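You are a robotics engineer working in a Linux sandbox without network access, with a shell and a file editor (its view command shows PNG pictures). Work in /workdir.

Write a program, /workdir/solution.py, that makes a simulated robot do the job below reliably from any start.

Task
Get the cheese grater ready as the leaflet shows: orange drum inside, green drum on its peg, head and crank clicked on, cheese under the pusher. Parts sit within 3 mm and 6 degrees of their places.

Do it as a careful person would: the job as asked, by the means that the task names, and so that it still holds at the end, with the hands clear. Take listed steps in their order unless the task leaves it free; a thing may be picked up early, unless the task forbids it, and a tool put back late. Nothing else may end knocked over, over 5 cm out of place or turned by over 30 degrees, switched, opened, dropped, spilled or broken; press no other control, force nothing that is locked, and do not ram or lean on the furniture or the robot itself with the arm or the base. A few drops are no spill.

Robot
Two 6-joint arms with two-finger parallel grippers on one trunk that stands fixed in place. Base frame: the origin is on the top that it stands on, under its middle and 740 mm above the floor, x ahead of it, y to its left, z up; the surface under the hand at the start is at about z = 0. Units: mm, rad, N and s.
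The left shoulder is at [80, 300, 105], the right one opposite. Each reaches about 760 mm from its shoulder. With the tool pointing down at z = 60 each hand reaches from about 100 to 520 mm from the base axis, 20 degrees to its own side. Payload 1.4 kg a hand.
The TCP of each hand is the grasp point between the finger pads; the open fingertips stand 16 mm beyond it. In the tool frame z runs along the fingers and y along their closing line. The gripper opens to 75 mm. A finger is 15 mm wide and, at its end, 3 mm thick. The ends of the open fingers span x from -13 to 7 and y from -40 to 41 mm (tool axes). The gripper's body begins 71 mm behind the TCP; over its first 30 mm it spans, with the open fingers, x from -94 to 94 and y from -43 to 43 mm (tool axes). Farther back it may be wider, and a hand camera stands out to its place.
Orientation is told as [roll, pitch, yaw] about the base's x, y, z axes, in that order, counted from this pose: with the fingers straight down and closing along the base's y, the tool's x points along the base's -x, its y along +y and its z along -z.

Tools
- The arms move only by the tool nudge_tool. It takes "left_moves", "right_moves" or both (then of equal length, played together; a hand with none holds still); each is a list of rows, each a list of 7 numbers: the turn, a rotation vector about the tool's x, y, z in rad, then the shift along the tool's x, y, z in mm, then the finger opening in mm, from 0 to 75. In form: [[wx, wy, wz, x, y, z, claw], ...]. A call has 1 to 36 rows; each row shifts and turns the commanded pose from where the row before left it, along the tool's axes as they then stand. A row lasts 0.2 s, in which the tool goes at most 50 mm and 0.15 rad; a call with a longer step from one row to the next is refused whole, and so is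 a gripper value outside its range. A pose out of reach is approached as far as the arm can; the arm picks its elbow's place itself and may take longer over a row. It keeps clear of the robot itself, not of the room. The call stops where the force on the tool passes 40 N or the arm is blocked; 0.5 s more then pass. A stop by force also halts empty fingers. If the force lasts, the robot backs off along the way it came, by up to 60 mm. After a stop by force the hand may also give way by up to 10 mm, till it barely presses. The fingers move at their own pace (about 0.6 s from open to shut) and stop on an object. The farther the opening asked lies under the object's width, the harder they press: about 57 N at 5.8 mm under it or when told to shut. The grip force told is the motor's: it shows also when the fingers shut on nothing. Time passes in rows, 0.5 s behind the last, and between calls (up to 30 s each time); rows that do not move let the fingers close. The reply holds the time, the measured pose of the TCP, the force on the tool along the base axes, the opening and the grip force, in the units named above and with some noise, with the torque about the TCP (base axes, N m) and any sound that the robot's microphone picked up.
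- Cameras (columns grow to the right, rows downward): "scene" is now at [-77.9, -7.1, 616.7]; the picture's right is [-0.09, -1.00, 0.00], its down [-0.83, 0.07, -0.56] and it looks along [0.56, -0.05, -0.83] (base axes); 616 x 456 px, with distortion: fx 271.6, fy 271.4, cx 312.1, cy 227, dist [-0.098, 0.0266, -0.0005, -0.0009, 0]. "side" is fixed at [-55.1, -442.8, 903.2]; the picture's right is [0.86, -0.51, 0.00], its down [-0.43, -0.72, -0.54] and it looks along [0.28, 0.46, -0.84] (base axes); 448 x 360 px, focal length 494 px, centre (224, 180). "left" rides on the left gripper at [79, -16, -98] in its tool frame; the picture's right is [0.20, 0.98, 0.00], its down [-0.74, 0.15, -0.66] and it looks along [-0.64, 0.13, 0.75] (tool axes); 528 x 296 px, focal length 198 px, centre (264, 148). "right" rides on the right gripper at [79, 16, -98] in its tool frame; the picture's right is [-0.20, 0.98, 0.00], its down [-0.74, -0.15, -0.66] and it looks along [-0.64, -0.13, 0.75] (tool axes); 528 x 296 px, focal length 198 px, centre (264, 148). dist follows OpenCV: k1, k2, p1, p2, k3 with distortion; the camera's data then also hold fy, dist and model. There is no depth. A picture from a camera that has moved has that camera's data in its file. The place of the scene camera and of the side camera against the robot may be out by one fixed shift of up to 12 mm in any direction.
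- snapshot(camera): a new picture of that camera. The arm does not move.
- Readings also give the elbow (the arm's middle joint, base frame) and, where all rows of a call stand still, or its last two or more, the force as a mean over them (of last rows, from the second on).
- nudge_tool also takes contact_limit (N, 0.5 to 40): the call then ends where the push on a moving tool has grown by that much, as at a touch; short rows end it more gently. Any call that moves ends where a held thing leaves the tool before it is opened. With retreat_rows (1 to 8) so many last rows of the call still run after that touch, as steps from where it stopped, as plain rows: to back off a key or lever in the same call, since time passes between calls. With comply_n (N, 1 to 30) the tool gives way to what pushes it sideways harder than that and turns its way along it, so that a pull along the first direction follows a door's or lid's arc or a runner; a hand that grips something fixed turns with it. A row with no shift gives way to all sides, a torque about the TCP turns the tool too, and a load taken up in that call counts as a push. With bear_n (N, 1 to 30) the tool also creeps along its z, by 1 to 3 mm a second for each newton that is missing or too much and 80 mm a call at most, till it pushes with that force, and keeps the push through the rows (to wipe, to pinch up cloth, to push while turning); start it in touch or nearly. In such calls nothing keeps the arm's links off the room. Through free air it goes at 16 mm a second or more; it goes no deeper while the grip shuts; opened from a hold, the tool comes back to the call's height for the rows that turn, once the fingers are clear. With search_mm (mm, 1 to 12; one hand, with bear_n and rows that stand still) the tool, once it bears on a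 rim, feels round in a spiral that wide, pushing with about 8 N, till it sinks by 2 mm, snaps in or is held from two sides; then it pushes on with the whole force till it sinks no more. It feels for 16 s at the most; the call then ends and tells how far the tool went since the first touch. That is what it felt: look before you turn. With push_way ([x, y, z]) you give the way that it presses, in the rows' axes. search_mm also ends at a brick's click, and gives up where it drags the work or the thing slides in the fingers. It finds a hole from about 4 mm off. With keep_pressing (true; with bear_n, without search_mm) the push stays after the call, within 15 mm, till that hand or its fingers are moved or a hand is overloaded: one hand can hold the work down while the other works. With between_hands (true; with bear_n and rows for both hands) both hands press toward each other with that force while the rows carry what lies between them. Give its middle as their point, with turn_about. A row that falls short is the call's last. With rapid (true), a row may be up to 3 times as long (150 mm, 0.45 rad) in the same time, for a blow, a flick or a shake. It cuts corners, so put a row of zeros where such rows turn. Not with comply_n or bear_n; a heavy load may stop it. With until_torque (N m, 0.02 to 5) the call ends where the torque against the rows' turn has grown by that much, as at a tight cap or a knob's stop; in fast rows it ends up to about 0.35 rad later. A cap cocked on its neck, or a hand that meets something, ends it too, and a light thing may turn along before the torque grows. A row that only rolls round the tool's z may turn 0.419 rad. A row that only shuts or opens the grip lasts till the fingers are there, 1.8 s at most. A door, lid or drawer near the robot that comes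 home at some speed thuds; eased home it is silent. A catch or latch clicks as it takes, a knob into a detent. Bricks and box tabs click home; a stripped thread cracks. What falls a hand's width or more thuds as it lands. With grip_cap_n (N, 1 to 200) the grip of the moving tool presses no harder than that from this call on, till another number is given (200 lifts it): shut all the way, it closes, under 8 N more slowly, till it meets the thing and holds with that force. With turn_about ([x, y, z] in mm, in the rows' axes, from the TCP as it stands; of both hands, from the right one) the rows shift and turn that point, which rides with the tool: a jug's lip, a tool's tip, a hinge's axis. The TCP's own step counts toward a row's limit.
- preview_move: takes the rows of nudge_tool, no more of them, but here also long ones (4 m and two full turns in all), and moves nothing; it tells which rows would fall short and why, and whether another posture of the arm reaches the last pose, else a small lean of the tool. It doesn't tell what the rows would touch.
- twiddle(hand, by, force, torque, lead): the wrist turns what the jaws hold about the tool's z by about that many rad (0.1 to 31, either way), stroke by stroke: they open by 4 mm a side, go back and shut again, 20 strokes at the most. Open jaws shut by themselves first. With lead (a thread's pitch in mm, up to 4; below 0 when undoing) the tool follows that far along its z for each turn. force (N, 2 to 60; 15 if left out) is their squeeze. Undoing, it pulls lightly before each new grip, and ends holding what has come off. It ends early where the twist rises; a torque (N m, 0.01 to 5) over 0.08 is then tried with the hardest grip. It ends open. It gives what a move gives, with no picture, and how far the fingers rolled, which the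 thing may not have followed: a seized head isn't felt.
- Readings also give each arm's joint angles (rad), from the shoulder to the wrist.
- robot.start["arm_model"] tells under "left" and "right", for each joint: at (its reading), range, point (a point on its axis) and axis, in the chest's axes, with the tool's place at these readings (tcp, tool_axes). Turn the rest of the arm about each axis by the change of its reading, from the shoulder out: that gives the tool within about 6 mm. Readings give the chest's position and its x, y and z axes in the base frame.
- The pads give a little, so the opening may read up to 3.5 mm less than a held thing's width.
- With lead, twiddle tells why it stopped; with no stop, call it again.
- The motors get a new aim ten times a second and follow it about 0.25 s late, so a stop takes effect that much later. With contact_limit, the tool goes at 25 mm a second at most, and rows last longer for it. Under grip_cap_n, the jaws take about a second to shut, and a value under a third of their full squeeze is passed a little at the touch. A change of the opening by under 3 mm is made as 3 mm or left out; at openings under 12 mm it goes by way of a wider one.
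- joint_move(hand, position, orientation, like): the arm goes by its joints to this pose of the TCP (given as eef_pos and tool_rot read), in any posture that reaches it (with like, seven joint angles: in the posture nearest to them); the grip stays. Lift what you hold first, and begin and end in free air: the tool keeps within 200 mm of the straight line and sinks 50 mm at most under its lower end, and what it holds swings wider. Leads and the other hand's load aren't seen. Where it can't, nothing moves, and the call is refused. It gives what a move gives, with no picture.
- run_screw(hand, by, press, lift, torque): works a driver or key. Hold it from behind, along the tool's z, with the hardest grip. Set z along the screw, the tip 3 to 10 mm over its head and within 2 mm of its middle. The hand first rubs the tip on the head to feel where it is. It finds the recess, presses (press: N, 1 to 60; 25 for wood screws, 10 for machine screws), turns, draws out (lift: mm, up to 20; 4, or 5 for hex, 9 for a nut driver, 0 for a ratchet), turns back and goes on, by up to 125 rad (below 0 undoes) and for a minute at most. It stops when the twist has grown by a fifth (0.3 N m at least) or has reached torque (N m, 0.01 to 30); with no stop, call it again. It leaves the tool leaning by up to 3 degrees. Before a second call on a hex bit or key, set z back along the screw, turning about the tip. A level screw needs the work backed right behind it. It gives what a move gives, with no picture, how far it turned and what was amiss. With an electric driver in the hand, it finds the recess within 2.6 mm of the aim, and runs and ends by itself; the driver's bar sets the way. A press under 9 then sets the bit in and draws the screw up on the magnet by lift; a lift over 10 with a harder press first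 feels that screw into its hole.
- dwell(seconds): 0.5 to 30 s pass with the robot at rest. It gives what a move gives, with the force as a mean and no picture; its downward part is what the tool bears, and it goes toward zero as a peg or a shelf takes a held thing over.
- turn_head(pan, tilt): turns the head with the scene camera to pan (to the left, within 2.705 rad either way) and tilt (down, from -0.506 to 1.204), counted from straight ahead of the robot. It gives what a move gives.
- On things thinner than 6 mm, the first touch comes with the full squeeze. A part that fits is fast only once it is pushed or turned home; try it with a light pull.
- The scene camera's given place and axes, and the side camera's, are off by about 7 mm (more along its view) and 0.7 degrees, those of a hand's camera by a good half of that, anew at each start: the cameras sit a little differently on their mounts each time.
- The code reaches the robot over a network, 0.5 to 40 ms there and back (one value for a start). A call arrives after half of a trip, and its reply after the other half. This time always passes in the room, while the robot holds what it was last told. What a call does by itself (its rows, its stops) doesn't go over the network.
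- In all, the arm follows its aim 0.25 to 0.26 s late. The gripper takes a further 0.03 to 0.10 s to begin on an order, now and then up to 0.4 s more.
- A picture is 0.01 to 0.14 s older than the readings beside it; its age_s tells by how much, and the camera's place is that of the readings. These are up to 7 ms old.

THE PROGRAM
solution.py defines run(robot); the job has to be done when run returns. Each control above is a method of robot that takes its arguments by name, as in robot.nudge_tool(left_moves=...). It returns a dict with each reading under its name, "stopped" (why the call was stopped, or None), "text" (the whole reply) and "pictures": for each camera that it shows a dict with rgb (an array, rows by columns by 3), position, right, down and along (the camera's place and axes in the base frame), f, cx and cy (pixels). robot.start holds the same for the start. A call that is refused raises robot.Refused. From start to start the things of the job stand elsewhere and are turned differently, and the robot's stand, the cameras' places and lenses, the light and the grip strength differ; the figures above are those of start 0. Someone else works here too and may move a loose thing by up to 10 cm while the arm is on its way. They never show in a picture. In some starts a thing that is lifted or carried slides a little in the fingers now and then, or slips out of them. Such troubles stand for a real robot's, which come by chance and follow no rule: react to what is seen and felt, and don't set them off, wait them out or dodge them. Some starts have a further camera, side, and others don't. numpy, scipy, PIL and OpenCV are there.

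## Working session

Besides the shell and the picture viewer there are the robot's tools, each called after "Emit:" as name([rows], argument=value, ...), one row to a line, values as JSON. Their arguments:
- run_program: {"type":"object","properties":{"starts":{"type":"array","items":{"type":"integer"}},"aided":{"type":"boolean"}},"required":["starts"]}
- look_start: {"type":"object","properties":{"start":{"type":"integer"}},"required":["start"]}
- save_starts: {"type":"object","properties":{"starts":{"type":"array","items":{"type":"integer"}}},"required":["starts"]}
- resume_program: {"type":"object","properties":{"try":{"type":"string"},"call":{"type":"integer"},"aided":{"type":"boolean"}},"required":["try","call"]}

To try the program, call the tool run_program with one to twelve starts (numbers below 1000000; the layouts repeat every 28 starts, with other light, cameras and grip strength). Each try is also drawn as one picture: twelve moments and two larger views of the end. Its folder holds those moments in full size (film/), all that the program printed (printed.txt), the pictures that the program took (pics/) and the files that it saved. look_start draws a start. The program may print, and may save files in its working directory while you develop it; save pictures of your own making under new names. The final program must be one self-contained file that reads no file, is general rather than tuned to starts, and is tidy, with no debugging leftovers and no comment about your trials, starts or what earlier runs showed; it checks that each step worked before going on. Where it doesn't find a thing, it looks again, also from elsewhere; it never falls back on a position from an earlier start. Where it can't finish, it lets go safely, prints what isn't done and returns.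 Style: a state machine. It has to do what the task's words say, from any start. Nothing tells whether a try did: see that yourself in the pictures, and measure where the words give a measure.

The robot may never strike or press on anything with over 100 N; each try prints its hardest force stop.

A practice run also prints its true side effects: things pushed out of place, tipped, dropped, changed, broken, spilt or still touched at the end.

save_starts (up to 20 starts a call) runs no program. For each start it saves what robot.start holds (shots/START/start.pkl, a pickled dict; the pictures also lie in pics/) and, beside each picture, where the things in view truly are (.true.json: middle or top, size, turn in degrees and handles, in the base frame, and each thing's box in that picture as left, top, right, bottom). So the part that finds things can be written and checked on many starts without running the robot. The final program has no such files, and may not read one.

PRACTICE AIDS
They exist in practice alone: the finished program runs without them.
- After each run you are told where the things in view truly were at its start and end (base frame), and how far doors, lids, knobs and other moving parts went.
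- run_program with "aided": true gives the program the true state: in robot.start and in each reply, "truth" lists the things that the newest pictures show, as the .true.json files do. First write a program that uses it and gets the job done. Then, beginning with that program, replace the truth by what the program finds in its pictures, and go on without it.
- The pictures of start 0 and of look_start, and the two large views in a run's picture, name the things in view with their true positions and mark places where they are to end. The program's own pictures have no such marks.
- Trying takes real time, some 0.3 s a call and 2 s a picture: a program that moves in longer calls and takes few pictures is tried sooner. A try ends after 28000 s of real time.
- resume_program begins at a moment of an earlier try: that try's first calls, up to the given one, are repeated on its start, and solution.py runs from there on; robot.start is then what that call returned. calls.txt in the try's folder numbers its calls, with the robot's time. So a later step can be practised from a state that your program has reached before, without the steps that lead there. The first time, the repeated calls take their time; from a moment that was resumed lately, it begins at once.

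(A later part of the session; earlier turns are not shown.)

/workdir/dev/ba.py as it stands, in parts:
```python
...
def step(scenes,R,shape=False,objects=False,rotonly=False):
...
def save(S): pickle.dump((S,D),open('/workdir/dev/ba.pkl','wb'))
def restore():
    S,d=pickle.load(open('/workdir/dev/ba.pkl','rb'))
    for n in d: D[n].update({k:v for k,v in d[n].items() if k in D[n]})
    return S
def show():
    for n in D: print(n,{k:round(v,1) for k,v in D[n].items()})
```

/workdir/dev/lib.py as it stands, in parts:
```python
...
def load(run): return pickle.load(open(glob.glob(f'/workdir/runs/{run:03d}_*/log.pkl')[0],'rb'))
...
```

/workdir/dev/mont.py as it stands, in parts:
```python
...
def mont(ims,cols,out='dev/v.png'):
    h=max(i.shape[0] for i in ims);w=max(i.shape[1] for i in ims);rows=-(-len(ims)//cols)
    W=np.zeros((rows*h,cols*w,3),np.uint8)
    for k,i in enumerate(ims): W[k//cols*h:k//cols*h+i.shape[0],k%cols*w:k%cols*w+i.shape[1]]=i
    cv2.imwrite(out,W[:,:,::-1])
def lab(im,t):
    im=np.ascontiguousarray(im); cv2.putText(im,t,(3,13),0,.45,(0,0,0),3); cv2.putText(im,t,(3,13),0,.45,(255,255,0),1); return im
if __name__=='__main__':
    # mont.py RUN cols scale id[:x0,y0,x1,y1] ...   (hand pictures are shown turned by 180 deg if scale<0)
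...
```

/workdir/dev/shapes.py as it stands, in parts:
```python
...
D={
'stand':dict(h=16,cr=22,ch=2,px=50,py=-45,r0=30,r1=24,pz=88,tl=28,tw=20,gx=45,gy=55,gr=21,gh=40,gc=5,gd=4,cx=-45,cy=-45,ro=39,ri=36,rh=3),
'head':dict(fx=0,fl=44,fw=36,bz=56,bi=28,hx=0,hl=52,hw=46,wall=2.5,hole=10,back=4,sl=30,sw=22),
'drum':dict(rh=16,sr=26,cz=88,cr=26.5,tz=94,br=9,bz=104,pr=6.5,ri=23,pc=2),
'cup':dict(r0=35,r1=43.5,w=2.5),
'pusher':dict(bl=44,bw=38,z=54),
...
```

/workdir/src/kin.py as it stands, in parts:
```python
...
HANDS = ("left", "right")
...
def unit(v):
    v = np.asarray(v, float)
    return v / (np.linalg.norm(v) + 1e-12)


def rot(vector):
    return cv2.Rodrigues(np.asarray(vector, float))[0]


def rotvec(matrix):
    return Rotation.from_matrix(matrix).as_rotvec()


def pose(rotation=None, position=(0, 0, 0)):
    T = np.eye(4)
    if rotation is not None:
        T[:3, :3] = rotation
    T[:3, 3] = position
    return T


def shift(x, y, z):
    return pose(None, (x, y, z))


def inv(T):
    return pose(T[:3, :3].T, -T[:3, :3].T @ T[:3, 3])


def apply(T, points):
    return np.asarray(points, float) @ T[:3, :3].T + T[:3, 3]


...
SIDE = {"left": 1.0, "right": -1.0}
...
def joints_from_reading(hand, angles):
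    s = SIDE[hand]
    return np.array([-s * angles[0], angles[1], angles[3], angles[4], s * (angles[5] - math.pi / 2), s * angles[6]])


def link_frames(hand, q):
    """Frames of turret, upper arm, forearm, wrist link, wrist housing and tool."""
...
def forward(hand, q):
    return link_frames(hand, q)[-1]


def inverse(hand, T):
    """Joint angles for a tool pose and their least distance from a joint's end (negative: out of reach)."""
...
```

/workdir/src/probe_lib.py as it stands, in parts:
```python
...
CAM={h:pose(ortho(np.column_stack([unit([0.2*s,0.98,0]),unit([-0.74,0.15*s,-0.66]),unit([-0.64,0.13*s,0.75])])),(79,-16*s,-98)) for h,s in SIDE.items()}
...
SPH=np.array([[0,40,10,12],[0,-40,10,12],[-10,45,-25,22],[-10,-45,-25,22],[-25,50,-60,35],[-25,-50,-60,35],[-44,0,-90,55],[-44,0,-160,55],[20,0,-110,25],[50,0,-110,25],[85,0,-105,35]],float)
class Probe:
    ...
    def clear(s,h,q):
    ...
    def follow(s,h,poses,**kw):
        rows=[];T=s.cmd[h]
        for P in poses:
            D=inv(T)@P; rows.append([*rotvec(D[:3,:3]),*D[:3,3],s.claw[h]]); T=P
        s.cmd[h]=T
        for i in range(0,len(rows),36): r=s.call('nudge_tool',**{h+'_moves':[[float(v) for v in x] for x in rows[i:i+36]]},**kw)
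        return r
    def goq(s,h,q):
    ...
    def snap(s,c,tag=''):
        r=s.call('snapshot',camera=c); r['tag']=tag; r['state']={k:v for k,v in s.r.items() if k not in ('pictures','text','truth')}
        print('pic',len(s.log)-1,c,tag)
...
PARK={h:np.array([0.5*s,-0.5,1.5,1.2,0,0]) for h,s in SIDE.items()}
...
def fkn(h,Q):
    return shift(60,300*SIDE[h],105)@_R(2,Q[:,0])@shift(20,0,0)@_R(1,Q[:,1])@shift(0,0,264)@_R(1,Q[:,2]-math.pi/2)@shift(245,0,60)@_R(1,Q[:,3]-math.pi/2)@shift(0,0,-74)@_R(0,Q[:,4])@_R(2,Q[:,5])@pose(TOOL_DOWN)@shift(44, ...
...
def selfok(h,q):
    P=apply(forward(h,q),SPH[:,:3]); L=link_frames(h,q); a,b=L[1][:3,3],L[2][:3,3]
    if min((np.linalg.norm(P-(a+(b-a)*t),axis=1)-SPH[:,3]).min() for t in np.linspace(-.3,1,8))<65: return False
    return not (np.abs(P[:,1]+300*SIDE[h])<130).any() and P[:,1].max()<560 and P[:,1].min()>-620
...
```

View /workdir/dev/v.png

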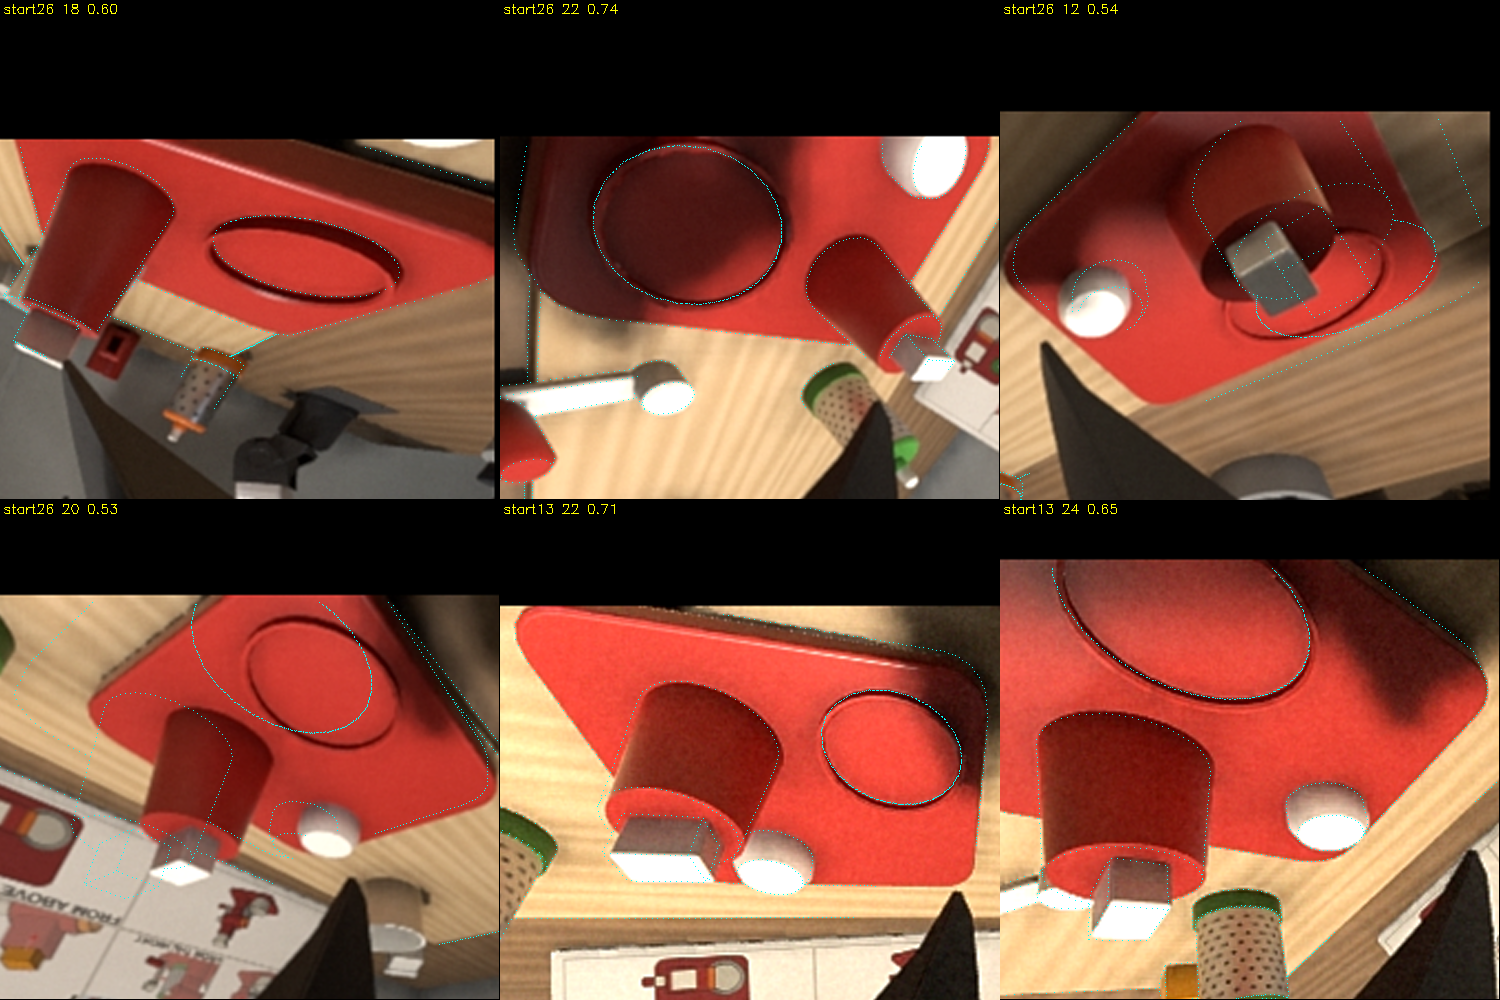

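```bash
cd /workdir && cat >> dev/ba.py <<'E'
def readq(v):
    h=v['c']; st=v['state']; return joints_from_reading(h,st[h+'_joint angles'])
def jac(h,q):
    F=link_frames(h,q); T=F[-1]; J=[]
    for f,ax,p in ((F[0],2,None),(F[1],1,None),(F[2],1,None),(F[3],1,None),(F[4],0,None),(F[4],2,None)):
        a=f[:3,ax]; J.append(np.r_[a,np.cross(a,T[:3,3]-f[:3,3])])
    return np.array(J).T
def logT(E): return np.r_[rotvec(E[:3,:3]),E[:3,3]]
def recal(s,thr=.7,reset=.7):
    from scipy.optimize import least_squares
    for h in HANDS:
        V=[v for v in s.views if v['c']==h]; G=[v for v in V if v['fit']>thr]
        def model(v,x): q=readq(v); return forward(h,q+x[:6])@inv(forward(h,q))@v['C0']@pose(rot(x[6:9]),x[9:12])
        def f(x): return np.concatenate([logT(inv(v['C'])@model(v,x))/([.01]*3+[2]*3) for v in G]+[x/([.04]*6+[.005]*3+[2.5]*3)])
        x=least_squares(f,np.zeros(12),loss='soft_l1').x; print(s.run,h,len(G),len(V),np.degrees(x[:9]),x[9:])
        for v in V:
            if v['fit']<reset: v['C']=model(v,x)
E
cat > dev/t.py <<'E'
from ba import *
S=restore()
D['stand'].update(ro=40,ri=37,rh=4)
for it in range(2):
    for s in S: recal(s)
    for R in (10,7,5,4): step(S,R)
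    for R in (4,3,3,2,2): step(S,R,True,True)
show(); save(S)
for s in S[1:3]:
  for v in s.views:
    if v['c'] in HANDS and v['fit']>.75 and np.sqrt(np.diag(np.linalg.inv(v['H'])))[3:].max()<1.:
        h=v['c'];q=readq(v); q2=inverse(h,v['C']@inv(v['C0'])@forward(h,q))[0]; E=logT(inv(forward(h,q))@forward(h,q2))
        print(h[0],v['i'],q,np.degrees(q2-q).round(1),np.degrees(E[:3]).round(1),E[3:].round(0))
E
cd /workdir; export OMP_NUM_THREADS=1; python3 dev/t.py | grep -v "inl"
```

```text
006_start0 left 7 12 [ 0.08  0.42 -0.78  1.37  0.69  1.04  0.05 -0.15 -0.07] [-2.06 -4.2  -1.91]
006_start0 right 12 17 [ 0.9  -0.91  1.71 -2.51  0.31  2.72 -0.03 -0.18 -0.23] [ 0.32  0.52 -1.72]
007_start13 left 9 27 [-1.14 -2.01  2.85 -4.28 -0.01 -2.87 -0.2   0.36  0.41] [-0.18  0.06  4.08]
007_start13 right 24 27 [-0.38  0.01  0.   -0.13  0.7  -1.83  0.14 -0.1   0.01] [-2.39  1.58 -2.95]
007_start14 left 21 27 [-0.08 -0.62  1.22 -1.92 -0.21  0.62  0.01 -0.07 -0.02] [-2.67  4.16 -4.39]
007_start14 right 24 27 [ 0.19 -0.82  1.47 -1.9   0.41 -0.2   0.16 -0.11 -0.03] [-1.71  4.53 -4.92]
007_start26 left 3 6 [ 1.54  1.24 -0.68  4.35 -1.47  0.8  -0.06 -0.01 -0.13] [ 6.15  0.21 -0.05]
007_start26 right 19 27 [ 0.1   1.46 -1.6   2.76 -0.42  1.29 -0.15  0.08  0.01] [ 0.52 -0.72 -2.08]
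006_start0 left 9 12 [ 0.01  0.35 -0.59  1.01  0.74  1.14  0.09 -0.19 -0.1 ] [-2.01 -3.44 -2.73]
006_start0 right 17 17 [ 0.68 -0.87  1.5  -2.29  0.23  3.08  0.11 -0.15 -0.15] [-0.4   0.45 -1.8 ]
007_start13 left 17 27 [-1.24 -1.85  2.82 -4.26  0.07 -2.97 -0.19  0.4   0.44] [-0.13 -0.27  4.82]
007_start13 right 27 27 [-0.38 -0.03  0.04 -0.09  0.7  -1.85  0.16 -0.14 -0.02] [-2.28  1.97 -3.1 ]
007_start14 left 24 27 [-0.06 -0.55  1.17 -1.95 -0.24  0.61 -0.01 -0.05  0.  ] [-2.56  4.8  -4.56]
007_start14 right 26 27 [ 0.26 -0.89  1.51 -1.93  0.37 -0.24  0.18 -0.12 -0.04] [-1.75  4.7  -5.48]
007_start26 left 5 6 [ 2.37  1.15 -0.88  4.4  -1.98  0.59  0.09 -0.01 -0.04] [ 0.64 -1.21 -0.51]
007_start26 right 24 27 [-0.08  1.46 -1.91  3.08 -0.48  1.44 -0.    0.17  0.09] [ 0.07 -1.47 -2.2 ]
stand {'h': 17.5, 'cr': 25.2, 'ch': 1.2, 'px': 40.1, 'py': -35.3, 'r0': 29.6, 'r1': 24.1, 'pz': 85.4, 'tl': 29.5, 'tw': 17.6, 'gx': 35.2, 'gy': 53.1, 'gr': 22.5, 'gh': 40.5, 'gc': 8.0, 'gd': 4.1, 'cx': -48.3, 'cy': -35.5, 'ro': 38.5, 'ri': 38.2, 'rh': 4.0}
head {'fx': 7.1, 'fl': 44.0, 'fw': 33.7, 'bz': 59.2, 'bi': 27.9, 'hx': 7.2, 'hl': 51.1, 'hw': 44.9, 'wall': 2.5, 'hole': 8.3, 'back': 5.2, 'sl': 30.0, 'sw': 22.0}
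drum {'rh': 15.5, 'sr': 27.2, 'cz': 90.2, 'cr': 27.3, 'tz': 92.6, 'br': 7.8, 'bz': 105.5, 'pr': 5.7, 'ri': 23.4, 'pc': 1.4}
cup {'r0': 35.8, 'r1': 44.7, 'w': 2.9}
pusher {'bl': 42.8, 'bw': 37.8, 'z': 54.9}
crank {'hh': 19.3, 'aw': 16.9, 'at': 6.9, 'kx': 65.3, 'kr': 10.8, 'kc': 2.5, 'kd': 4.9, 'ae': 75.0}
r 8 [ 0.26 -0.68  1.97  1.37  0.56  0.38] [-2.2  0.1 -0.8  1.9  0.9  0.1] [0.1 0.  2.2] [ 2. -0. -5.]
r 10 [-0.44 -0.65  2.15  1.39  0.81  1.51] [-2.2  1.  -1.   1.7  0.9  0.7] [ 0.3 -0.4  1.9] [ 0. -2. -4.]
r 12 [-0.18 -0.12  1.81  1.06  0.65  1.47] [-1.2  0.4 -1.1  1.1  0.7 -1.2] [ 0.4 -0.2  2.3] [ 2. -2. -5.]
r 14 [ 0.26 -0.38  2.12  0.72  0.69  1.96] [-0.6  0.2 -1.1  1.3  0.2 -1.9] [-0.1  0.2  2.5] [ 1. -0. -4.]
r 16 [ 0.64 -0.35  1.77  1.43 -0.02  1.45] [-0.4  0.1 -1.1  0.9  0.1 -1.9] [ 0.1 -0.   2.3] [ 1.  1. -4.]
r 18 [0.54 0.41 1.   1.48 0.2  1.74] [-0.1  1.3 -2.6  1.6 -0.  -2.1] [-0.4 -0.   2.3] [ 1. -0. -2.]
r 20 [ 1.16  0.36  1.4   1.38 -0.57  1.69] [-0.1  0.6 -0.9  0.8  0.3 -2.3] [-0.4 -0.4  2.2] [-0.  1.  0.]
r 22 [ 1.1  -0.07  1.6   1.27 -0.12 -0.61] [ 0.3 -0.5  0.2  1.  -0.  -2.1] [0.4 0.6 1.7] [ 5. -0. -2.]
r 24 [ 0.92  0.14  1.44  1.16 -0.43 -1.3 ] [ 0.4 -0.8  0.9  0.5  0.4 -2.3] [0.2 0.6 1.7] [ 4. -3. -3.]
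r 26 [ 0.21 -0.07  1.63  1.06  0.57 -0.78] [-0.7 -0.6  0.3  1.1  0.6 -1.3] [0.  0.4 2.1] [ 3. -1. -4.]
r 28 [-0.74 -0.7   2.41  0.81  0.66 -0.91] [-1.2 -0.2 -0.4  1.5  1.2 -0.7] [-0.2  0.4  2. ] [ 1.  1. -4.]
r 30 [-0.92 -0.47  2.31  0.48  1.16  1.7 ] [-1.3  1.  -1.4  1.4  1.5 -1.2] [ 0.5 -0.5  2.5] [ 1. -3. -4.]
r 32 [-0.5   0.43  1.3   1.44 -0.04 -1.91] [-0.4 -0.1 -0.6  0.6  1.2 -2. ] [0.3 1.2 2.4] [ 0.  2. -4.]
r 34 [ 0.17  0.46  1.15  1.4  -0.52 -1.43] [-0.3 -0.5 -0.3  0.7  1.  -2.3] [-0.1  0.9  2.6] [-1. -0. -4.]
r 36 [ 0.03 -0.05  1.82  1.46 -0.24 -0.08] [-0.7 -0.4 -0.5  0.4  0.4 -1.8] [-0.4 -0.3  2.6] [ 0. -1. -2.]
r 38 [-0.39  0.08  1.76  1.38 -0.15  0.72] [-1.1 -0.1 -0.8  0.2  0.8 -1.1] [-0.3 -0.9  2.4] [ 1. -2. -2.]
r 40 [-0.56 -0.47  2.25  1.22  0.33  0.8 ] [-1.6  0.4 -0.7  0.7  0.7 -0.6] [-0.1 -0.5  2.2] [ 0. -1. -3.]
r 42 [-0.92  0.11  1.92  1.37  0.59  1.52] [-0.9  0.8 -0.9 -0.   0.7 -1.2] [ 0.5 -0.9  1.8] [ 0. -4. -3.]
r 44 [-0.91  0.03  2.05  1.05  0.27 -1.31] [-0.8 -0.9  0.2  0.3  1.2 -1.4] [-0.8  1.   2.1] [ 1.  0. -5.]
r 46 [-0.41 -0.57  2.19  1.05 -0.15 -1.65] [-1.  -0.5 -0.3  0.7  1.6 -1.4] [0.1 1.1 2.4] [-0.  0. -4.]
r 48 [-0.34  0.48  1.39  1.25 -0.66 -1.75] [ 0.2  0.2 -1.3  1.3  1.  -3. ] [0.3 1.  2.7] [ 2.  2. -5.]
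r 52 [-0.33  0.4   1.1   1.41  0.62  1.81] [-0.9  0.9 -2.1  1.3  0.6 -1.7] [ 0.6 -0.3  2.4] [ 2. -2. -6.]
r 54 [ 0.78  0.37  1.03  1.42 -0.28  1.74] [-0.1  0.9 -1.8  1.3  0.2 -2.1] [-0.3 -0.2  2. ] [ 1.  0. -1.]
r 56 [ 0.92  0.09  1.48  1.18 -0.66 -1.95] [ 0.3  0.1 -0.8  1.4  0.9 -2.5] [0.8 0.8 1.9] [ 2. -1. -4.]
r 58 [ 0.45 -0.67  2.13  1.15  0.16 -1.15] [-0.1 -0.7 -0.4  1.6  0.2 -1.9] [0.3 0.3 2.1] [ 3. -2. -5.]
r 60 [-0.9  -0.58  2.34  1.31  0.84  1.65] [-1.9  1.3 -0.8  1.   0.9  0.1] [ 0.5 -0.7  2.2] [ 0. -3. -3.]
l 65 [-1.09  0.    1.56  1.1  -0.09 -1.78] [-4.  -0.6  2.6 -5.5  2.  -0.4] [-3.2  0.8  4.1] [-18.  16.   8.]
l 67 [-0.52  0.27  1.59  0.5  -0.77 -1.18] [-2.1 -1.9  2.8 -5.7  1.5 -1.7] [-2.2 -0.9  6. ] [-15.   4.   7.]
l 69 [-1.09  0.09  1.65  0.71  0.19  1.81] [-1.3  0.1  1.5 -3.6  0.3 -2.8] [1.9 0.9 3.4] [11.  1.  4.]
l 71 [-0.76  0.58  0.91  1.03 -0.2   1.94] [-1.3 -2.   5.1 -5.6  0.5 -3.1] [2.  1.1 4.7] [10.  6.  5.]
l 73 [-0.78  0.55  1.03  1.47 -0.29  1.28] [-1.1 -2.2  5.7 -6.3  0.1 -2.3] [ 2.2 -0.7  4.2] [ 4. -2. 12.]
l 75 [-0.9   0.13  1.38  1.19 -0.2   1.19] [-1.9 -0.6  2.6 -4.4  1.  -2.1] [ 1.9 -0.9  4.2] [ 7. -5. 10.]
l 81 [-0.73 -0.16  1.83  0.89 -0.51 -1.56] [-4.5 -2.3  3.3 -6.5  2.8  0.6] [-3.2  0.1  5.2] [-19.   8.   9.]
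l 87 [-0.4  -0.02  1.96  0.65 -0.88  1.39] [-2.2 -1.9  3.3 -5.7  0.9 -1.8] [1.4 0.  6.2] [8. 5. 9.]
l 89 [-0.55  0.69  1.19  1.42 -0.93  1.05] [-1.5 -3.   6.7 -8.8 -0.2 -1.2] [ 1.6 -0.9  6.1] [-1.  5. 15.]
l 93 [-0.74  0.42  1.33  1.15  0.33  1.11] [-0.6 -1.1  2.9 -4.  -0.  -3. ] [ 2.1 -0.9  2.8] [ 4. -4.  3.]
l 95 [-0.18  0.82  1.03  1.18 -0.93  0.92] [-1.  -2.6  5.8 -6.8  0.2 -3. ] [ 1.  -0.9  6.5] [ 2.  5. 10.]
l 97 [-0.14  0.43  1.53  1.49 -1.07 -1.11] [-1.7 -3.9  5.  -9.  -0.3  0.8] [-2.1 -0.9  7. ] [-3.  4. 11.]
l 99 [-0.3  -0.14  2.29 -0.05 -0.8   0.92] [-2.7 -3.   1.7 -1.9  3.6 -3.5] [ 0.4 -1.9  6.7] [ 8. -8.  2.]
l 110 [-1.42 -0.36  2.34  1.33  1.07  1.57] [-1.5  1.6 -0.1  0.8 -0.6  2.3] [0.2 0.3 0.5] [ 6. -4. -3.]
l 112 [-0.52 -0.63  2.09  0.9   0.37  1.7 ] [-1.  -2.   1.4 -2.  -0.1 -3.1] [2.6 1.  2.8] [ 4. -0. -5.]
l 114 [ 0.49  0.2   1.94  1.42 -0.56  1.66] [ 1.  -2.6  5.2 -5.1 -0.9 -5.5] [2.5 1.4 6. ] [-8.  4.  8.]
l 116 [ 0.59 -0.43  2.38  1.28 -1.06 -1.74] [-1.2 -4.9  2.5 -4.8 -0.9 -0. ] [-2.5 -0.5  6.9] [-5.  3.  3.]
r 8 [ 1.03  0.14  1.48  1.23 -0.26 -1.02] [ 0.8 -1.2  1.2 -0.9  0.5 -1.3] [-1.2  0.1  0.7] [ 6.  3. -3.]
r 10 [ 0.87  0.35  0.97  1.29 -0.09 -1.54] [ 1.1 -2.1  3.2 -2.2 -0.  -0.7] [-1.2  0.5 -0.2] [ 9. -2. -4.]
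r 12 [ 0.28  0.92  0.82  1.28  0.93 -1.52] [-0.1 -3.3  5.5 -3.5  0.3 -0.3] [-0.8  0.3 -0.6] [ 3. -5. -3.]
r 14 [ 1.4   0.25  1.42  0.9  -0.95 -1.72] [ 1.2 -0.3  0.8 -0.3  0.3 -1.5] [-0.5  1.1  0.7] [ 8. -1. -7.]
r 16 [ 1.43 -0.34  2.2   1.31 -0.85 -1.4 ] [ 2.1  0.4 -0.4  1.8  1.  -4.2] [-0.5  0.8  1.4] [ 7.  3. -6.]
r 18 [ 1.69 -0.55  2.45  0.99 -0.87  1.36] [ 2.9  1.9 -1.4  2.5 -0.4 -5.2] [ 0.2 -0.4  1.1] [-6. -2. -6.]
r 20 [ 1.26  0.19  1.4   1.25 -0.53  1.51] [ 1.5 -0.   0.1 -0.4 -0.2 -1.8] [ 1.  -0.3  0.8] [-9. -2. -4.]
r 22 [ 0.74 -0.1   1.77  1.17  0.21  1.83] [ 1.4 -1.1  0.4 -0.8 -0.7 -1.5] [ 1.1  0.6 -0.1] [-6. -3. -3.]
r 24 [0.31 0.41 1.31 1.08 1.13 1.95] [ 0.  -0.3 -0.4 -0.2 -0.1 -0.5] [ 0.3  0.2 -0.3] [-2. -3. -2.]
r 26 [ 0.17 -0.34  2.27  0.92  0.93  1.35] [-2.3 -2.1  0.7  1.9  1.   2.9] [ 1.4 -0.6 -1.2] [ 1.  3. -9.]
r 28 [-0.3   0.52  1.44  0.82  1.06  1.55] [-0.6 -1.   0.4 -0.2  0.4  0.9] [ 0.8 -0.2 -1.2] [-3. -2. -6.]
r 38 [ 0.12 -0.37  2.14  1.25  0.21 -1.29] [-0.5 -2.5  1.1 -0.4  0.9  0.3] [-2.1  0.2 -0.1] [ 2. -3. -4.]
r 40 [ 0.34 -0.22  1.98  1.01 -0.09  0.81] [-0.6 -1.6  0.5 -0.4  0.6  0. ] [ 0.7 -1.2  0.6] [ 1. -1. -4.]
r 42 [ 0.4  -0.15  1.98  0.87  0.32  1.75] [ 0.1 -1.7  0.9 -1.  -0.2 -0.5] [ 1.6  0.4 -0.1] [-2. -2. -5.]
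r 46 [ 0.65 -0.76  2.31  1.13  0.32  0.74] [ 1.5 -2.   0.3 -0.4 -0.6 -1.5] [ 1.  -1.2 -0.3] [-3.  3. -2.]
r 48 [ 0.32 -0.67  2.24  0.89 -0.11 -1.09] [ 0.2 -2.4  0.4  0.4  0.7 -0.2] [-1.8  0.1  0.2] [ 2.  1. -8.]
r 50 [-0.77  0.04  2.13  1.19  0.84  1.75] [-1.7 -0.5  0.1 -0.4  0.5  2.1] [ 1.9 -0.5 -1.6] [ 2. -5. -6.]
r 56 [ 0.25 -0.68  1.96  1.37  0.57  0.4 ] [-0.1 -1.8  0.1 -0.1  0.2 -0.1] [ 0.5 -1.5 -0.8] [ 0.  3. -4.]
r 58 [ 0.38  0.51  1.16  1.23  0.16 -1.9 ] [-0.1 -2.2  3.  -2.3  0.6 -0.3] [-1.2  1.   0.2] [ 1. -2. -4.]
r 60 [ 1.4   0.22  1.42  0.89 -0.96 -1.73] [ 1.3 -0.3  0.7 -0.2  0.1 -1.5] [-0.6  0.9  0.8] [ 7. -0. -7.]
l 63 [-0.58  0.38  1.21  1.45 -0.18  1.26] [-0.3 -0.8  0.5 -1.4  0.1  1.2] [ 1.5 -0.6 -0.6] [ 1. -4. -2.]
l 65 [-0.73  0.59  0.81  1.44 -0.11 -1.46] [-0.6 -2.5  4.1 -2.8  0.6  1.2] [-1.1  0.2 -0.5] [-3. -3. -2.]
l 67 [-0.03  0.08  1.92  0.59 -0.99 -1.32] [ 0.5 -1.7  1.3 -0.1 -0.4 -0.2] [-0.6 -0.3  0.4] [-3. -3. -5.]
l 69 [-1.09 -0.54  2.05  0.68  0.53 -1.07] [-2.8 -0.7  0.1  0.4  2.3  2. ] [-1.  -0.5 -0.7] [-6. -2. -7.]
l 71 [-1.4  -0.69  2.32  0.85  0.65  0.81] [-4.5  0.8 -0.7  1.1  2.9  4.1] [ 0.8 -1.1 -0.6] [  2. -10.  -6.]
l 73 [-1.4  -0.69  2.32  0.85  0.65  0.81] [-4.4  0.7 -0.5  1.1  3.   4.2] [ 0.7 -1.  -0.7] [ 3. -9. -6.]
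l 75 [-0.82 -0.33  1.82  1.11  0.12  0.69] [-2.5 -1.   0.2 -0.5  1.5  2.3] [ 0.9 -1.3 -0.4] [ 3. -8. -5.]
l 79 [-1.12  0.23  1.46  1.44  0.99  1.9 ] [-0.9  1.1 -1.2  1.3  0.2  3.5] [ 0.2 -0.1 -2. ] [ 4. -4. -4.]
l 81 [-1.12 -0.14  1.83  1.49  0.51 -1.4 ] [-2.6 -0.7  0.6  0.4  0.4  3.8] [-1.1  0.2 -1.4] [-7. -3. -5.]
l 83 [-0.64  0.22  1.41  1.42 -0.06 -1.86] [-0.8 -2.   2.  -1.5  0.5  1.4] [-1.2  0.8 -0.5] [-4. -2. -3.]
l 87 [-0.24 -0.85  2.15  1.23 -0.46 -0.95] [-0.9 -2.6 -0.4  0.6  0.6  1.3] [-1.5 -1.   0.4] [-3. -5. -8.]
l 89 [ 0.59 -0.44  2.38  1.27 -1.06 -1.74] [ 1.6 -0.9 -0.4  2.5  0.1 -2.9] [-0.8  0.2  1.2] [-2. -1. -6.]
l 91 [ 0.52  0.32  1.97  1.48 -0.96  0.73] [ 1.5  0.2 -0.  -0.2 -0.2 -1.8] [ 1.5 -0.   1.1] [-4. -1. -6.]
l 93 [-0.04 -0.05  1.93  0.74 -0.58  0.46] [ 0.5 -1.5  0.6 -0.4 -0.6  0.7] [ 0.9 -1.1 -0.3] [-1. -3. -6.]
l 97 [ 0.05  0.96  0.72  1.46 -0.92  0.63] [ 0.4 -1.4  1.8 -1.9 -0.2  0.1] [ 0.9 -0.9  0.8] [-1. -1. -4.]
l 99 [-0.49  0.21  1.61  0.93  0.37  1.59] [-0.1 -0.7  0.3 -0.7 -0.2  0.8] [ 1.2  0.3 -1.2] [-0. -4. -4.]
l 101 [-0.23  0.19  1.54  1.48  0.48  1.67] [ 0.1 -0.9  0.7 -1.8 -0.7  0.5] [ 1.6  0.8 -1.5] [ 1. -4. -1.]
l 107 [ 0.98 -0.48  2.46  1.03 -1.1  -1.89] [ 2.6  0.3 -0.8  4.1 -0.9 -4.8] [-0.9 -0.3  0.5] [-1.  0. -7.]
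l 109 [ 0.25  0.11  1.94  0.35 -0.38 -1.2 ] [ 0.4 -1.1  1.2 -1.  -0.8  0.6] [-0.7 -0.9 -0.5] [-1. -0. -4.]
```

```bash
cd /workdir && cat > dev/ard.py <<'E'
from ba import *
def twist(a,p,C,trans=False):
    R=C[:3,:3]
    return np.r_[0,0,0,a@R] if trans else np.r_[a@R,np.cross(a,C[:3,3]-p)@R]*math.pi/180
def grav(h,q):
    F=link_frames(h,q); M=[(1,1.2,apply(F[1],[0,0,130])),(2,1.0,apply(F[2],[120,0,50])),(3,.45,apply(F[3],[0,0,-50])),(4,.4,F[4][:3,3]),(5,.7,apply(F[5],[-35,0,-95]))]
    return np.array([sum(m*9.81e-3*np.cross(c-f[:3,3],-Z)@f[:3,ax] for k,m,c in M if k>=j) for j,(f,ax) in enumerate(((F[0],2),(F[1],1),(F[2],1),(F[3],1),(F[4],0),(F[4],2)))])
def feats(h,q,C,qprev):
    F=link_frames(h,q); f={}
    for n,T in zip('base turret upper fore link housing tool cam'.split(),[shift(60,300*SIDE[h],0),*F,C]):
        for i,a in enumerate('xyz'):
            f[f'{n}_r{a}']=twist(T[:3,i],T[:3,3],C); f[f'{n}_t{a}']=twist(T[:3,i],0,C,True)
    for i,a in enumerate('xyz'): f['tcpworld_r'+a]=twist(np.eye(3)[i],F[5][:3,3],C)
    g=grav(h,q); q0=[0,.3,1.5,1.3,0,0]
    for j,(T,ax) in enumerate(((F[0],2),(F[1],1),(F[2],1),(F[3],1),(F[4],0),(F[4],2))):
        t=twist(T[:3,ax],T[:3,3],C)
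        f[f'off{j}']=t; f[f'lin{j}']=t*(q[j]-q0[j]); f[f'ecc{j}#s']=t*np.sin(q[j]); f[f'ecc{j}#c']=t*np.cos(q[j]); f[f'ecc2_{j}#s']=t*np.sin(2*q[j]); f[f'ecc2_{j}#c']=t*np.cos(2*q[j])
        f[f'grav{j}']=t*g[j]; f[f'sgn{j}']=t*np.tanh(g[j]/.1); f[f'back{j}']=t*np.tanh((q[j]-qprev[j])/.03)
    return f
def data(S,thr=.72):
    out=[]
    for s in S:
        for h in HANDS:
            A=[];y=[];qp=PARK[h];V=[]
            for v in s.views:
                if v['c']!=h: continue
                q=readq(v); f=feats(h,q,v['C0'],qp); qp=q
                if v['fit']<thr: continue
                cov=np.linalg.inv(v['H']+1e-6*np.eye(6))*2+np.diag([3e-4**2]*3+[.15**2]*3); W=np.linalg.cholesky(np.linalg.inv(cov)).T
                A.append(W@np.array(list(f.values())).T); y.append(W@logT(inv(v['C0'])@v['C'])); V.append((v,np.array(list(f.values())).T))
            if len(A)>7: out.append((s.run+h,np.concatenate(A),np.concatenate(y),V))
    return out,list(f)
if __name__=='__main__':
    S=restore(); Dd,names=data(S); grp=np.array([n.split('#')[0] for n in names]); var=np.ones(len(names))*.3; ws=[np.ones(len(d[2])) for d in Dd]
    for it in range(400):
        m2=0;gam=0;X_=[]
        for k,(n,A,y,V) in enumerate(Dd):
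            w=ws[k]; C=np.linalg.inv(A.T@(A*w[:,None])+np.diag(1/var)); x=C@(A.T@(w*y)); m2=m2+x*x; gam=gam+1-np.diag(C)/var; X_.append(x)
            r=((y-A@x).reshape(-1,6)**2).mean(1); ws[k]=np.repeat(1/(1+r/4)*1.25,6)
        for g in set(grp): k=grp==g; var[k]=max(m2[k].sum()/max(gam[k].sum(),1e-9),1e-8)
    X_=np.array(X_)
    for i,n in enumerate(names):
        if var[i]>.03**2 and gam[i]>.7: print('%-12s %.2f %.1f'%(n,var[i]**.5,gam[i]),X_[:,i])
    for k,(n,A,y,V) in enumerate(Dd):
        E=np.array([logT(inv(v['C0'])@v['C'])-F@X_[k] for v,F in V])
        print(n,np.median(((y-A@X_[k]).reshape(-1,6)**2).mean(1)).round(2),np.degrees(np.median(np.abs(E[:,:3]),0)),np.median(np.abs(E[:,3:]),0))
E
export OMP_NUM_THREADS=1; python3 dev/ard.py
```

```text
base_rx      0.18 6.4 [ 0.22 -0.17  0.09 -0.14  0.04 -0.29  0.16]
base_tx      8.21 7.0 [  6.83  -7.6  -12.05   1.12  -4.17  -6.64  12.6 ]
base_ry      0.88 7.0 [-0.96 -0.67 -0.93 -0.72 -1.05 -0.61 -1.07]
base_ty      2.12 6.9 [ 1.59  0.27  0.48 -2.66  2.09 -3.66  1.78]
base_rz      0.10 2.2 [ 0.   -0.04  0.07 -0.05  0.07 -0.08  0.  ]
base_tz      0.50 2.1 [-0.25  0.26  0.36  0.29 -0.14  0.15 -0.36]
turret_rx    0.04 2.1 [ 0.02  0.01  0.03 -0.03  0.01 -0.02 -0.02]
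turret_tx    0.68 3.9 [ 0.16  0.09 -0.72 -0.66 -0.9   0.01 -0.18]
turret_ry    0.28 5.6 [ 0.23  0.23  0.18  0.18  0.35 -0.04  0.38]
turret_ty    0.16 1.1 [-0.07  0.    0.03  0.08  0.12 -0.02  0.05]
turret_rz    0.10 2.2 [ 0.   -0.04  0.07 -0.05  0.07 -0.08  0.  ]
turret_tz    0.50 2.1 [-0.25  0.26  0.36  0.29 -0.14  0.15 -0.36]
upper_ty     0.16 1.1 [-0.07  0.    0.03  0.08  0.12 -0.02  0.05]
upper_tz     0.75 6.0 [-0.41  1.02  0.96  0.3   0.83  0.33  0.61]
fore_tx      1.06 5.6 [0.3  0.85 1.24 1.27 1.05 0.45 1.01]
fore_ry      0.13 1.7 [ 0.03 -0.04  0.11  0.   -0.04 -0.09  0.06]
fore_ty      0.16 1.1 [-0.07  0.    0.03  0.08  0.12 -0.02  0.05]
fore_rz      0.05 4.0 [ 0.01  0.01 -0.09 -0.02 -0.01  0.05 -0.  ]
link_ry      1.38 3.5 [ 0.41 -0.76 -1.76  0.   -0.71 -0.69  1.34]
link_ty      0.16 1.1 [-0.07  0.    0.03  0.08  0.12 -0.02  0.05]
housing_rx   0.50 3.5 [ 0.17  0.31 -0.43  0.42 -0.21  0.55 -0.21]
housing_ty   0.63 6.1 [-0.64  0.3  -0.92 -0.54 -0.8  -0.33 -0.21]
housing_rz   1.57 3.3 [ 0.66  1.79 -1.81 -0.91  0.44 -0.06  0.53]
housing_tz   2.21 3.5 [-1.98 -2.7  -2.02  0.24  0.24 -0.75  0.99]
tool_ry      0.15 6.7 [-0.15  0.07  0.09  0.16  0.13  0.25  0.09]
tool_tz      2.21 3.5 [ 1.98  2.7   2.02 -0.24 -0.24  0.75 -0.99]
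cam_tx       1.46 5.9 [-0.38 -1.1  -0.43 -1.99 -2.22 -1.44  0.35]
cam_ry       0.31 5.5 [-0.11 -0.1   0.59 -0.22 -0.15 -0.08  0.3 ]
cam_rz       0.20 2.2 [-0.03 -0.02  0.28  0.03  0.05  0.03  0.06]
cam_tz       3.91 7.0 [-5.71 -0.13  7.17 -1.16 -0.18 -0.89 -4.54]
tcpworld_rx  0.11 5.4 [ 0.04  0.01 -0.01 -0.11 -0.12 -0.17 -0.08]
off0         0.10 2.2 [ 0.   -0.04  0.07 -0.05  0.07 -0.08  0.  ]
lin0         0.10 5.3 [ 0.02 -0.11 -0.16  0.04  0.09 -0.07 -0.07]
ecc2_0#s     0.05 4.5 [ 0.05 -0.02  0.01 -0.03 -0.07 -0.01 -0.01]
ecc2_0#c     0.05 4.8 [-0.02  0.06  0.05 -0.   -0.03 -0.09 -0.03]
back0        0.15 6.9 [-0.21 -0.13 -0.12 -0.11 -0.12 -0.14 -0.17]
grav1        0.04 6.6 [0.03 0.02 0.05 0.04 0.05 0.04 0.05]
sgn1         0.08 3.5 [0.02 0.02 0.02 0.04 0.12 0.05 0.05]
off2         0.13 1.7 [ 0.03 -0.04  0.11  0.   -0.04 -0.09  0.06]
sgn2         0.13 1.7 [ 0.03 -0.04  0.11  0.   -0.04 -0.09  0.06]
off3         1.38 3.5 [ 0.41 -0.76 -1.76  0.   -0.71 -0.69  1.34]
grav3        0.33 6.8 [0.51 0.23 0.21 0.29 0.21 0.19 0.45]
sgn3         0.12 6.6 [0.09 0.15 0.13 0.09 0.13 0.08 0.07]
back3        0.04 6.2 [-0.04 -0.02 -0.03 -0.03 -0.07 -0.05 -0.01]
off4         0.50 3.5 [ 0.17  0.31 -0.43  0.42 -0.21  0.55 -0.21]
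ecc2_4#s     0.17 5.6 [-0.22 -0.29 -0.09 -0.19 -0.28 -0.1  -0.19]
ecc2_4#c     0.17 6.7 [-0.18  0.02 -0.03 -0.01 -0.07  0.09  0.07]
sgn4         0.14 5.7 [0.19 0.06 0.14 0.1  0.01 0.15 0.14]
back4        0.05 6.1 [-0.01 -0.04 -0.07 -0.03 -0.04 -0.06 -0.05]
off5         1.57 3.3 [ 0.66  1.79 -1.81 -0.91  0.44 -0.06  0.53]
ecc5#s       0.04 4.8 [-0.02  0.01  0.01 -0.    0.02 -0.04 -0.  ]
ecc5#c       0.04 2.9 [-0.03  0.02 -0.04  0.07 -0.04 -0.    0.01]
back5        0.05 5.7 [ 0.03 -0.03 -0.05 -0.07 -0.02 -0.02 -0.05]
006_start0left 1.07 [0.23 0.08 0.16] [0.38 0.84 0.29]
006_start0right 0.47 [0.02 0.04 0.06] [0.14 0.25 0.24]
007_start13left 0.85 [0.06 0.1  0.07] [0.36 0.55 0.51]
007_start13right 0.89 [0.07 0.06 0.1 ] [0.49 0.29 0.28]
007_start14left 1.15 [0.1  0.07 0.09] [0.37 0.68 0.36]
007_start14right 1.42 [0.08 0.1  0.07] [0.31 0.4  0.27]
007_start26right 0.6 [0.07 0.05 0.06] [0.35 0.31 0.21]
```

```bash
cd /workdir
cat > src/probe2.py <<'E'

def run(robot):
    p=Probe(robot)
    try:
        for h in HANDS:
            q=p.q(h); q[1]-=.35; p.follow(h,[forward(h,p.q(h)+(q-p.q(h))*t) for t in np.linspace(0,1,7)[1:]])
        ql=np.array([-1.05,-.35,1.55,1.15,0,0]); p.goq('left',ql)
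        C=forward('left',ql)@CAM['left']; c=apply(C,[0,-95,240]); print(C[:3,3],c)
        rng=np.random.default_rng(1); Q=rng.uniform([-.5,-.9,.6,-.6,-1.3,-2],[1.7,1.5,2.3,1.49,1.3,2],(300000,6)); T=fkn('right',Q)
        k=np.nonzero(np.linalg.norm((T@[-20,0,-80,1])[:,:3]-c,axis=1)<30)[0]
        PL=apply(forward('left',ql),SPH[:,:3])
        def ok(q): return p.clear('right',q)>25 and selfok('right',q) and (np.linalg.norm(apply(forward('right',q),SPH[:,:3])[:,None]-PL,axis=2)-SPH[:,3]-SPH[:,3:]).min()>35
        k=[i for i in k if ok(Q[i])]; print(len(k)); dirs={i:unit(apply(inv(T[i]),C[:3,3])-[-20,0,-80]) for i in k}; sel=[k[0]]
        while len(sel)<12: sel.append(min(k,key=lambda i:max(dirs[i]@dirs[j] for j in sel)))
        for n,i in enumerate(sel):
            p.goq('right',Q[i]-[.5,0,0,0,0,0]); p.goq('right',Q[i])
            for w in (20,75):
                p.claw['right']=w; p.follow('right',[p.cmd['right']]*3); p.snap('left',f'grip {w}')
            p.snap('scene'); p.goq('right',Q[i]-[.5,0,0,0,0,0])
        p.goq('right',np.array([0,-.35,1.55,1.15,0,0])); p.goq('left',np.array([0,-.35,1.55,1.15,0,0]))
        for h in HANDS:
            for w in (75,55,35,15,0,75):
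                p.claw[h]=w; p.follow(h,[p.cmd[h]]*3); p.snap(h,f'own {w}'); print(w,p.r[h+'_grip_width'],p.r[h+'_finger_force'])
    finally: p.save()
E
cat src/kin.py src/probe_lib.py src/probe2.py > solution.py; sed -i "s/^        D=inv(s.cmd\[h\])@s.read(h); print.*/        pass/; s/^        print('pic'.*/        pass/; s/^    print('cands'.*/    pass/" solution.py
```

```text
(no output)
```

Emit:
run_program(starts=[14], aided=true)

```text
start 14: the program ran to its end; ended at 126 s after 125 calls; force stops 0; side effects: none; picture: runs/008_start14/film.png
truly, at the start (base frame, mm): grater stand middle [302.0, 14.0, 66.0], turned -3.0 degrees; catch cup middle [405.0, 165.0, 41.0], turned -90.0 degrees; coarse drum middle [560.0, 329.0, 28.0], turned -78.0 degrees; fine drum middle [443.0, -192.0, 73.0], turned 115.0 degrees; cheddar cube middle [225.0, -279.0, 30.0], turned 126.0 degrees; food pusher middle [288.0, 301.0, 44.0], turned 47.0 degrees; grater head middle [275.0, 172.0, 83.0], turned -90.0 degrees; grater crank middle [274.0, -186.0, 35.0], turned -115.0 degrees; short beech board middle [335.0, -25.0, 6.0], turned -90.0 degrees; cheese grater leaflet middle [619.0, -20.0, 133.0], turned -91.0 degrees
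truly, at the end (base frame, mm): grater stand middle [302.0, 14.0, 66.0], turned -3.0 degrees; catch cup middle [405.0, 165.0, 41.0], turned -90.0 degrees; coarse drum middle [560.0, 329.0, 28.0], turned -78.0 degrees; fine drum middle [443.0, -192.0, 73.0], turned 115.0 degrees; cheddar cube middle [225.0, -279.0, 30.0], turned 126.0 degrees; food pusher middle [288.0, 301.0, 44.0], turned 47.0 degrees; grater head middle [275.0, 172.0, 83.0], turned -90.0 degrees; grater crank middle [274.0, -186.0, 35.0], turned -115.0 degrees; short beech board middle [335.0, -25.0, 6.0], turned -90.0 degrees; cheese grater leaflet middle [619.0, -20.0, 133.0], turned -91.0 degrees
[121.2007385  161.1516038  310.18709798] [251.79082734 -31.91904167 199.30448189]
1
75 75.1 0.1
55 55.1 0.1
35 35.1 0.0
15 15.2 0.1
0 0.0 42.8
75 75.1 0.1
75 75.1 0.0
55 55.1 0.0
35 35.1 0.0
15 15.2 0.0
0 0.0 43.3
75 74.7 0.1
```

```bash
cd /workdir && cat > dev/t.py <<'E'
from lib import *
L=load(8); ims=[]
for i,(n,k,r) in enumerate(L):
    if r.get('tag')=='grip 75':
        im=(255*(r['pictures']['left']['rgb'][:190,130:400]/255.)**.55).astype(np.uint8)
        ims.append(lab(cv2.resize(im,None,fx=1.55,fy=1.55),str(i)))
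mont(ims,4)
E
python3 dev/t.py
```

```text
(no output)
```

View /workdir/dev/v.png

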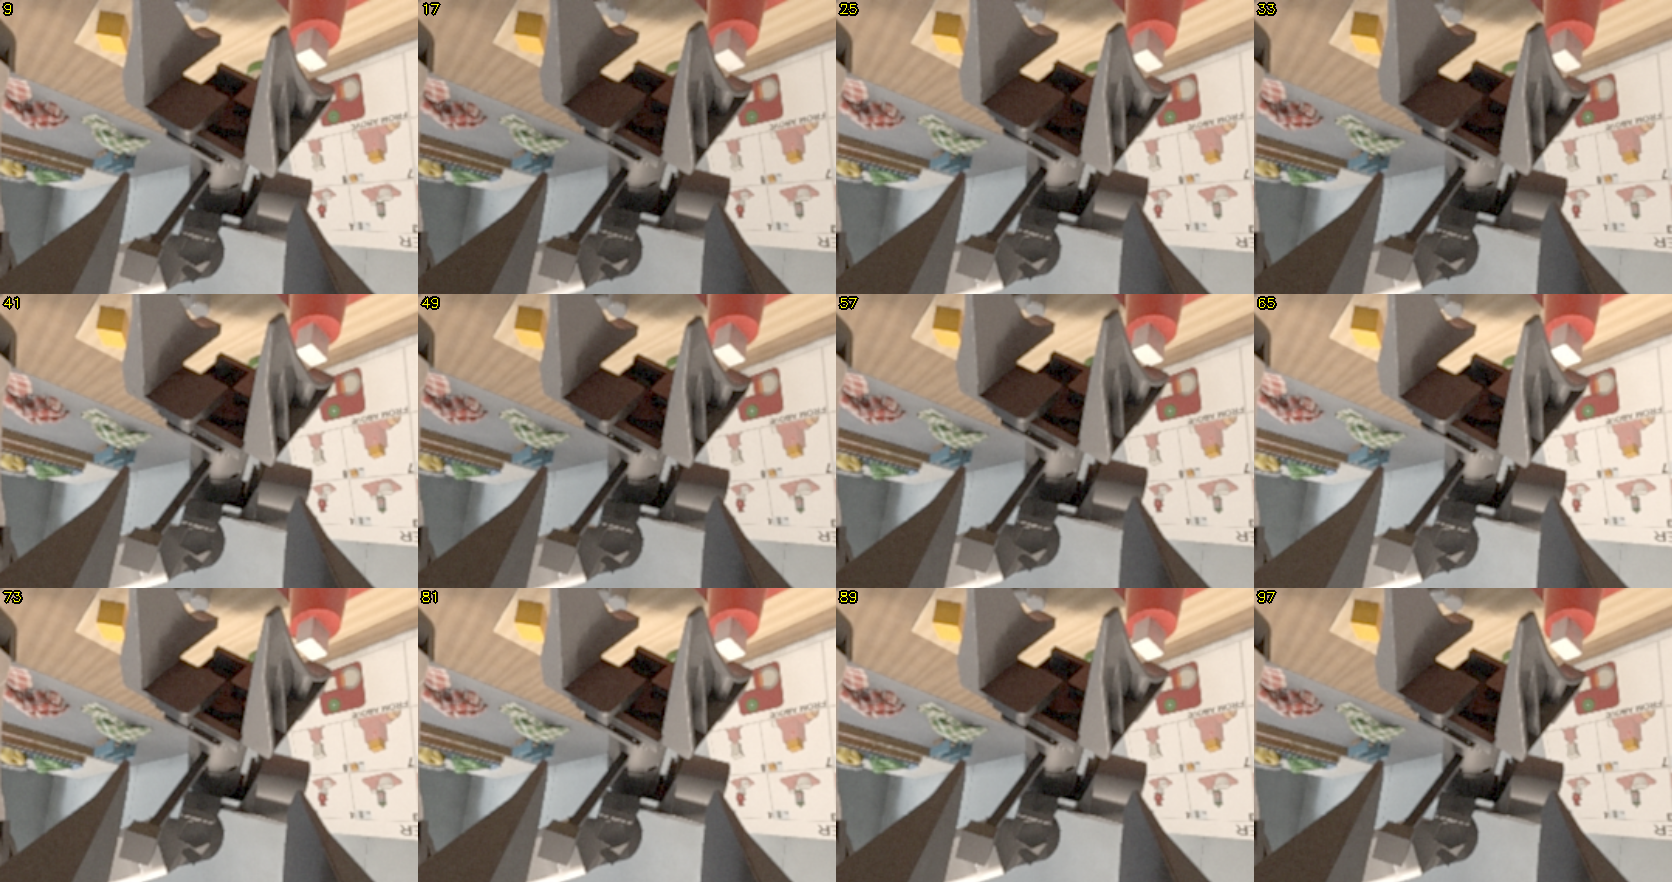

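```bash
cd /workdir && cat > src/probe2.py <<'E'

def run(robot):
    p=Probe(robot); p.free=lambda *a:True
    try:
        for h in HANDS:
            q=p.q(h); q[1]-=.35; p.follow(h,[forward(h,p.q(h)+(q-p.q(h))*t) for t in np.linspace(0,1,7)[1:]])
        p.goq('left',np.array([1.3,-.9,1.3,1.15,0,0]))
        p.goq('right',np.array([-1.5,-.9,1.3,1.15,0,0])); p.snap('scene','bg')
        for q5,q6 in [(0,-2),(0,-1.57+.6),(0,-.4),(0,.1),(0,.6),(0,1.3),(0,2),(-1.2,0),(-1.2,1.5),(1.2,1.5),(1.2,0)]:
            p.goq('right',np.array([-.6+(.35 if q5<0 else -.1 if q5>0 else 0),-.35,1.7,1.1,q5,q6]))
            for w in (0,75):
                p.claw['right']=w; p.follow('right',[p.cmd['right']]*3); p.snap('scene',f'grip {w}')
    finally: p.save()
E
cat src/kin.py src/probe_lib.py src/probe2.py > solution.py; sed -i "s/^        D=inv(s.cmd\[h\])@s.read(h); print.*/        pass/; s/^        print('pic'.*/        pass/; s/^    print('cands'.*/    pass/" solution.py
```

```text
(no output)
```

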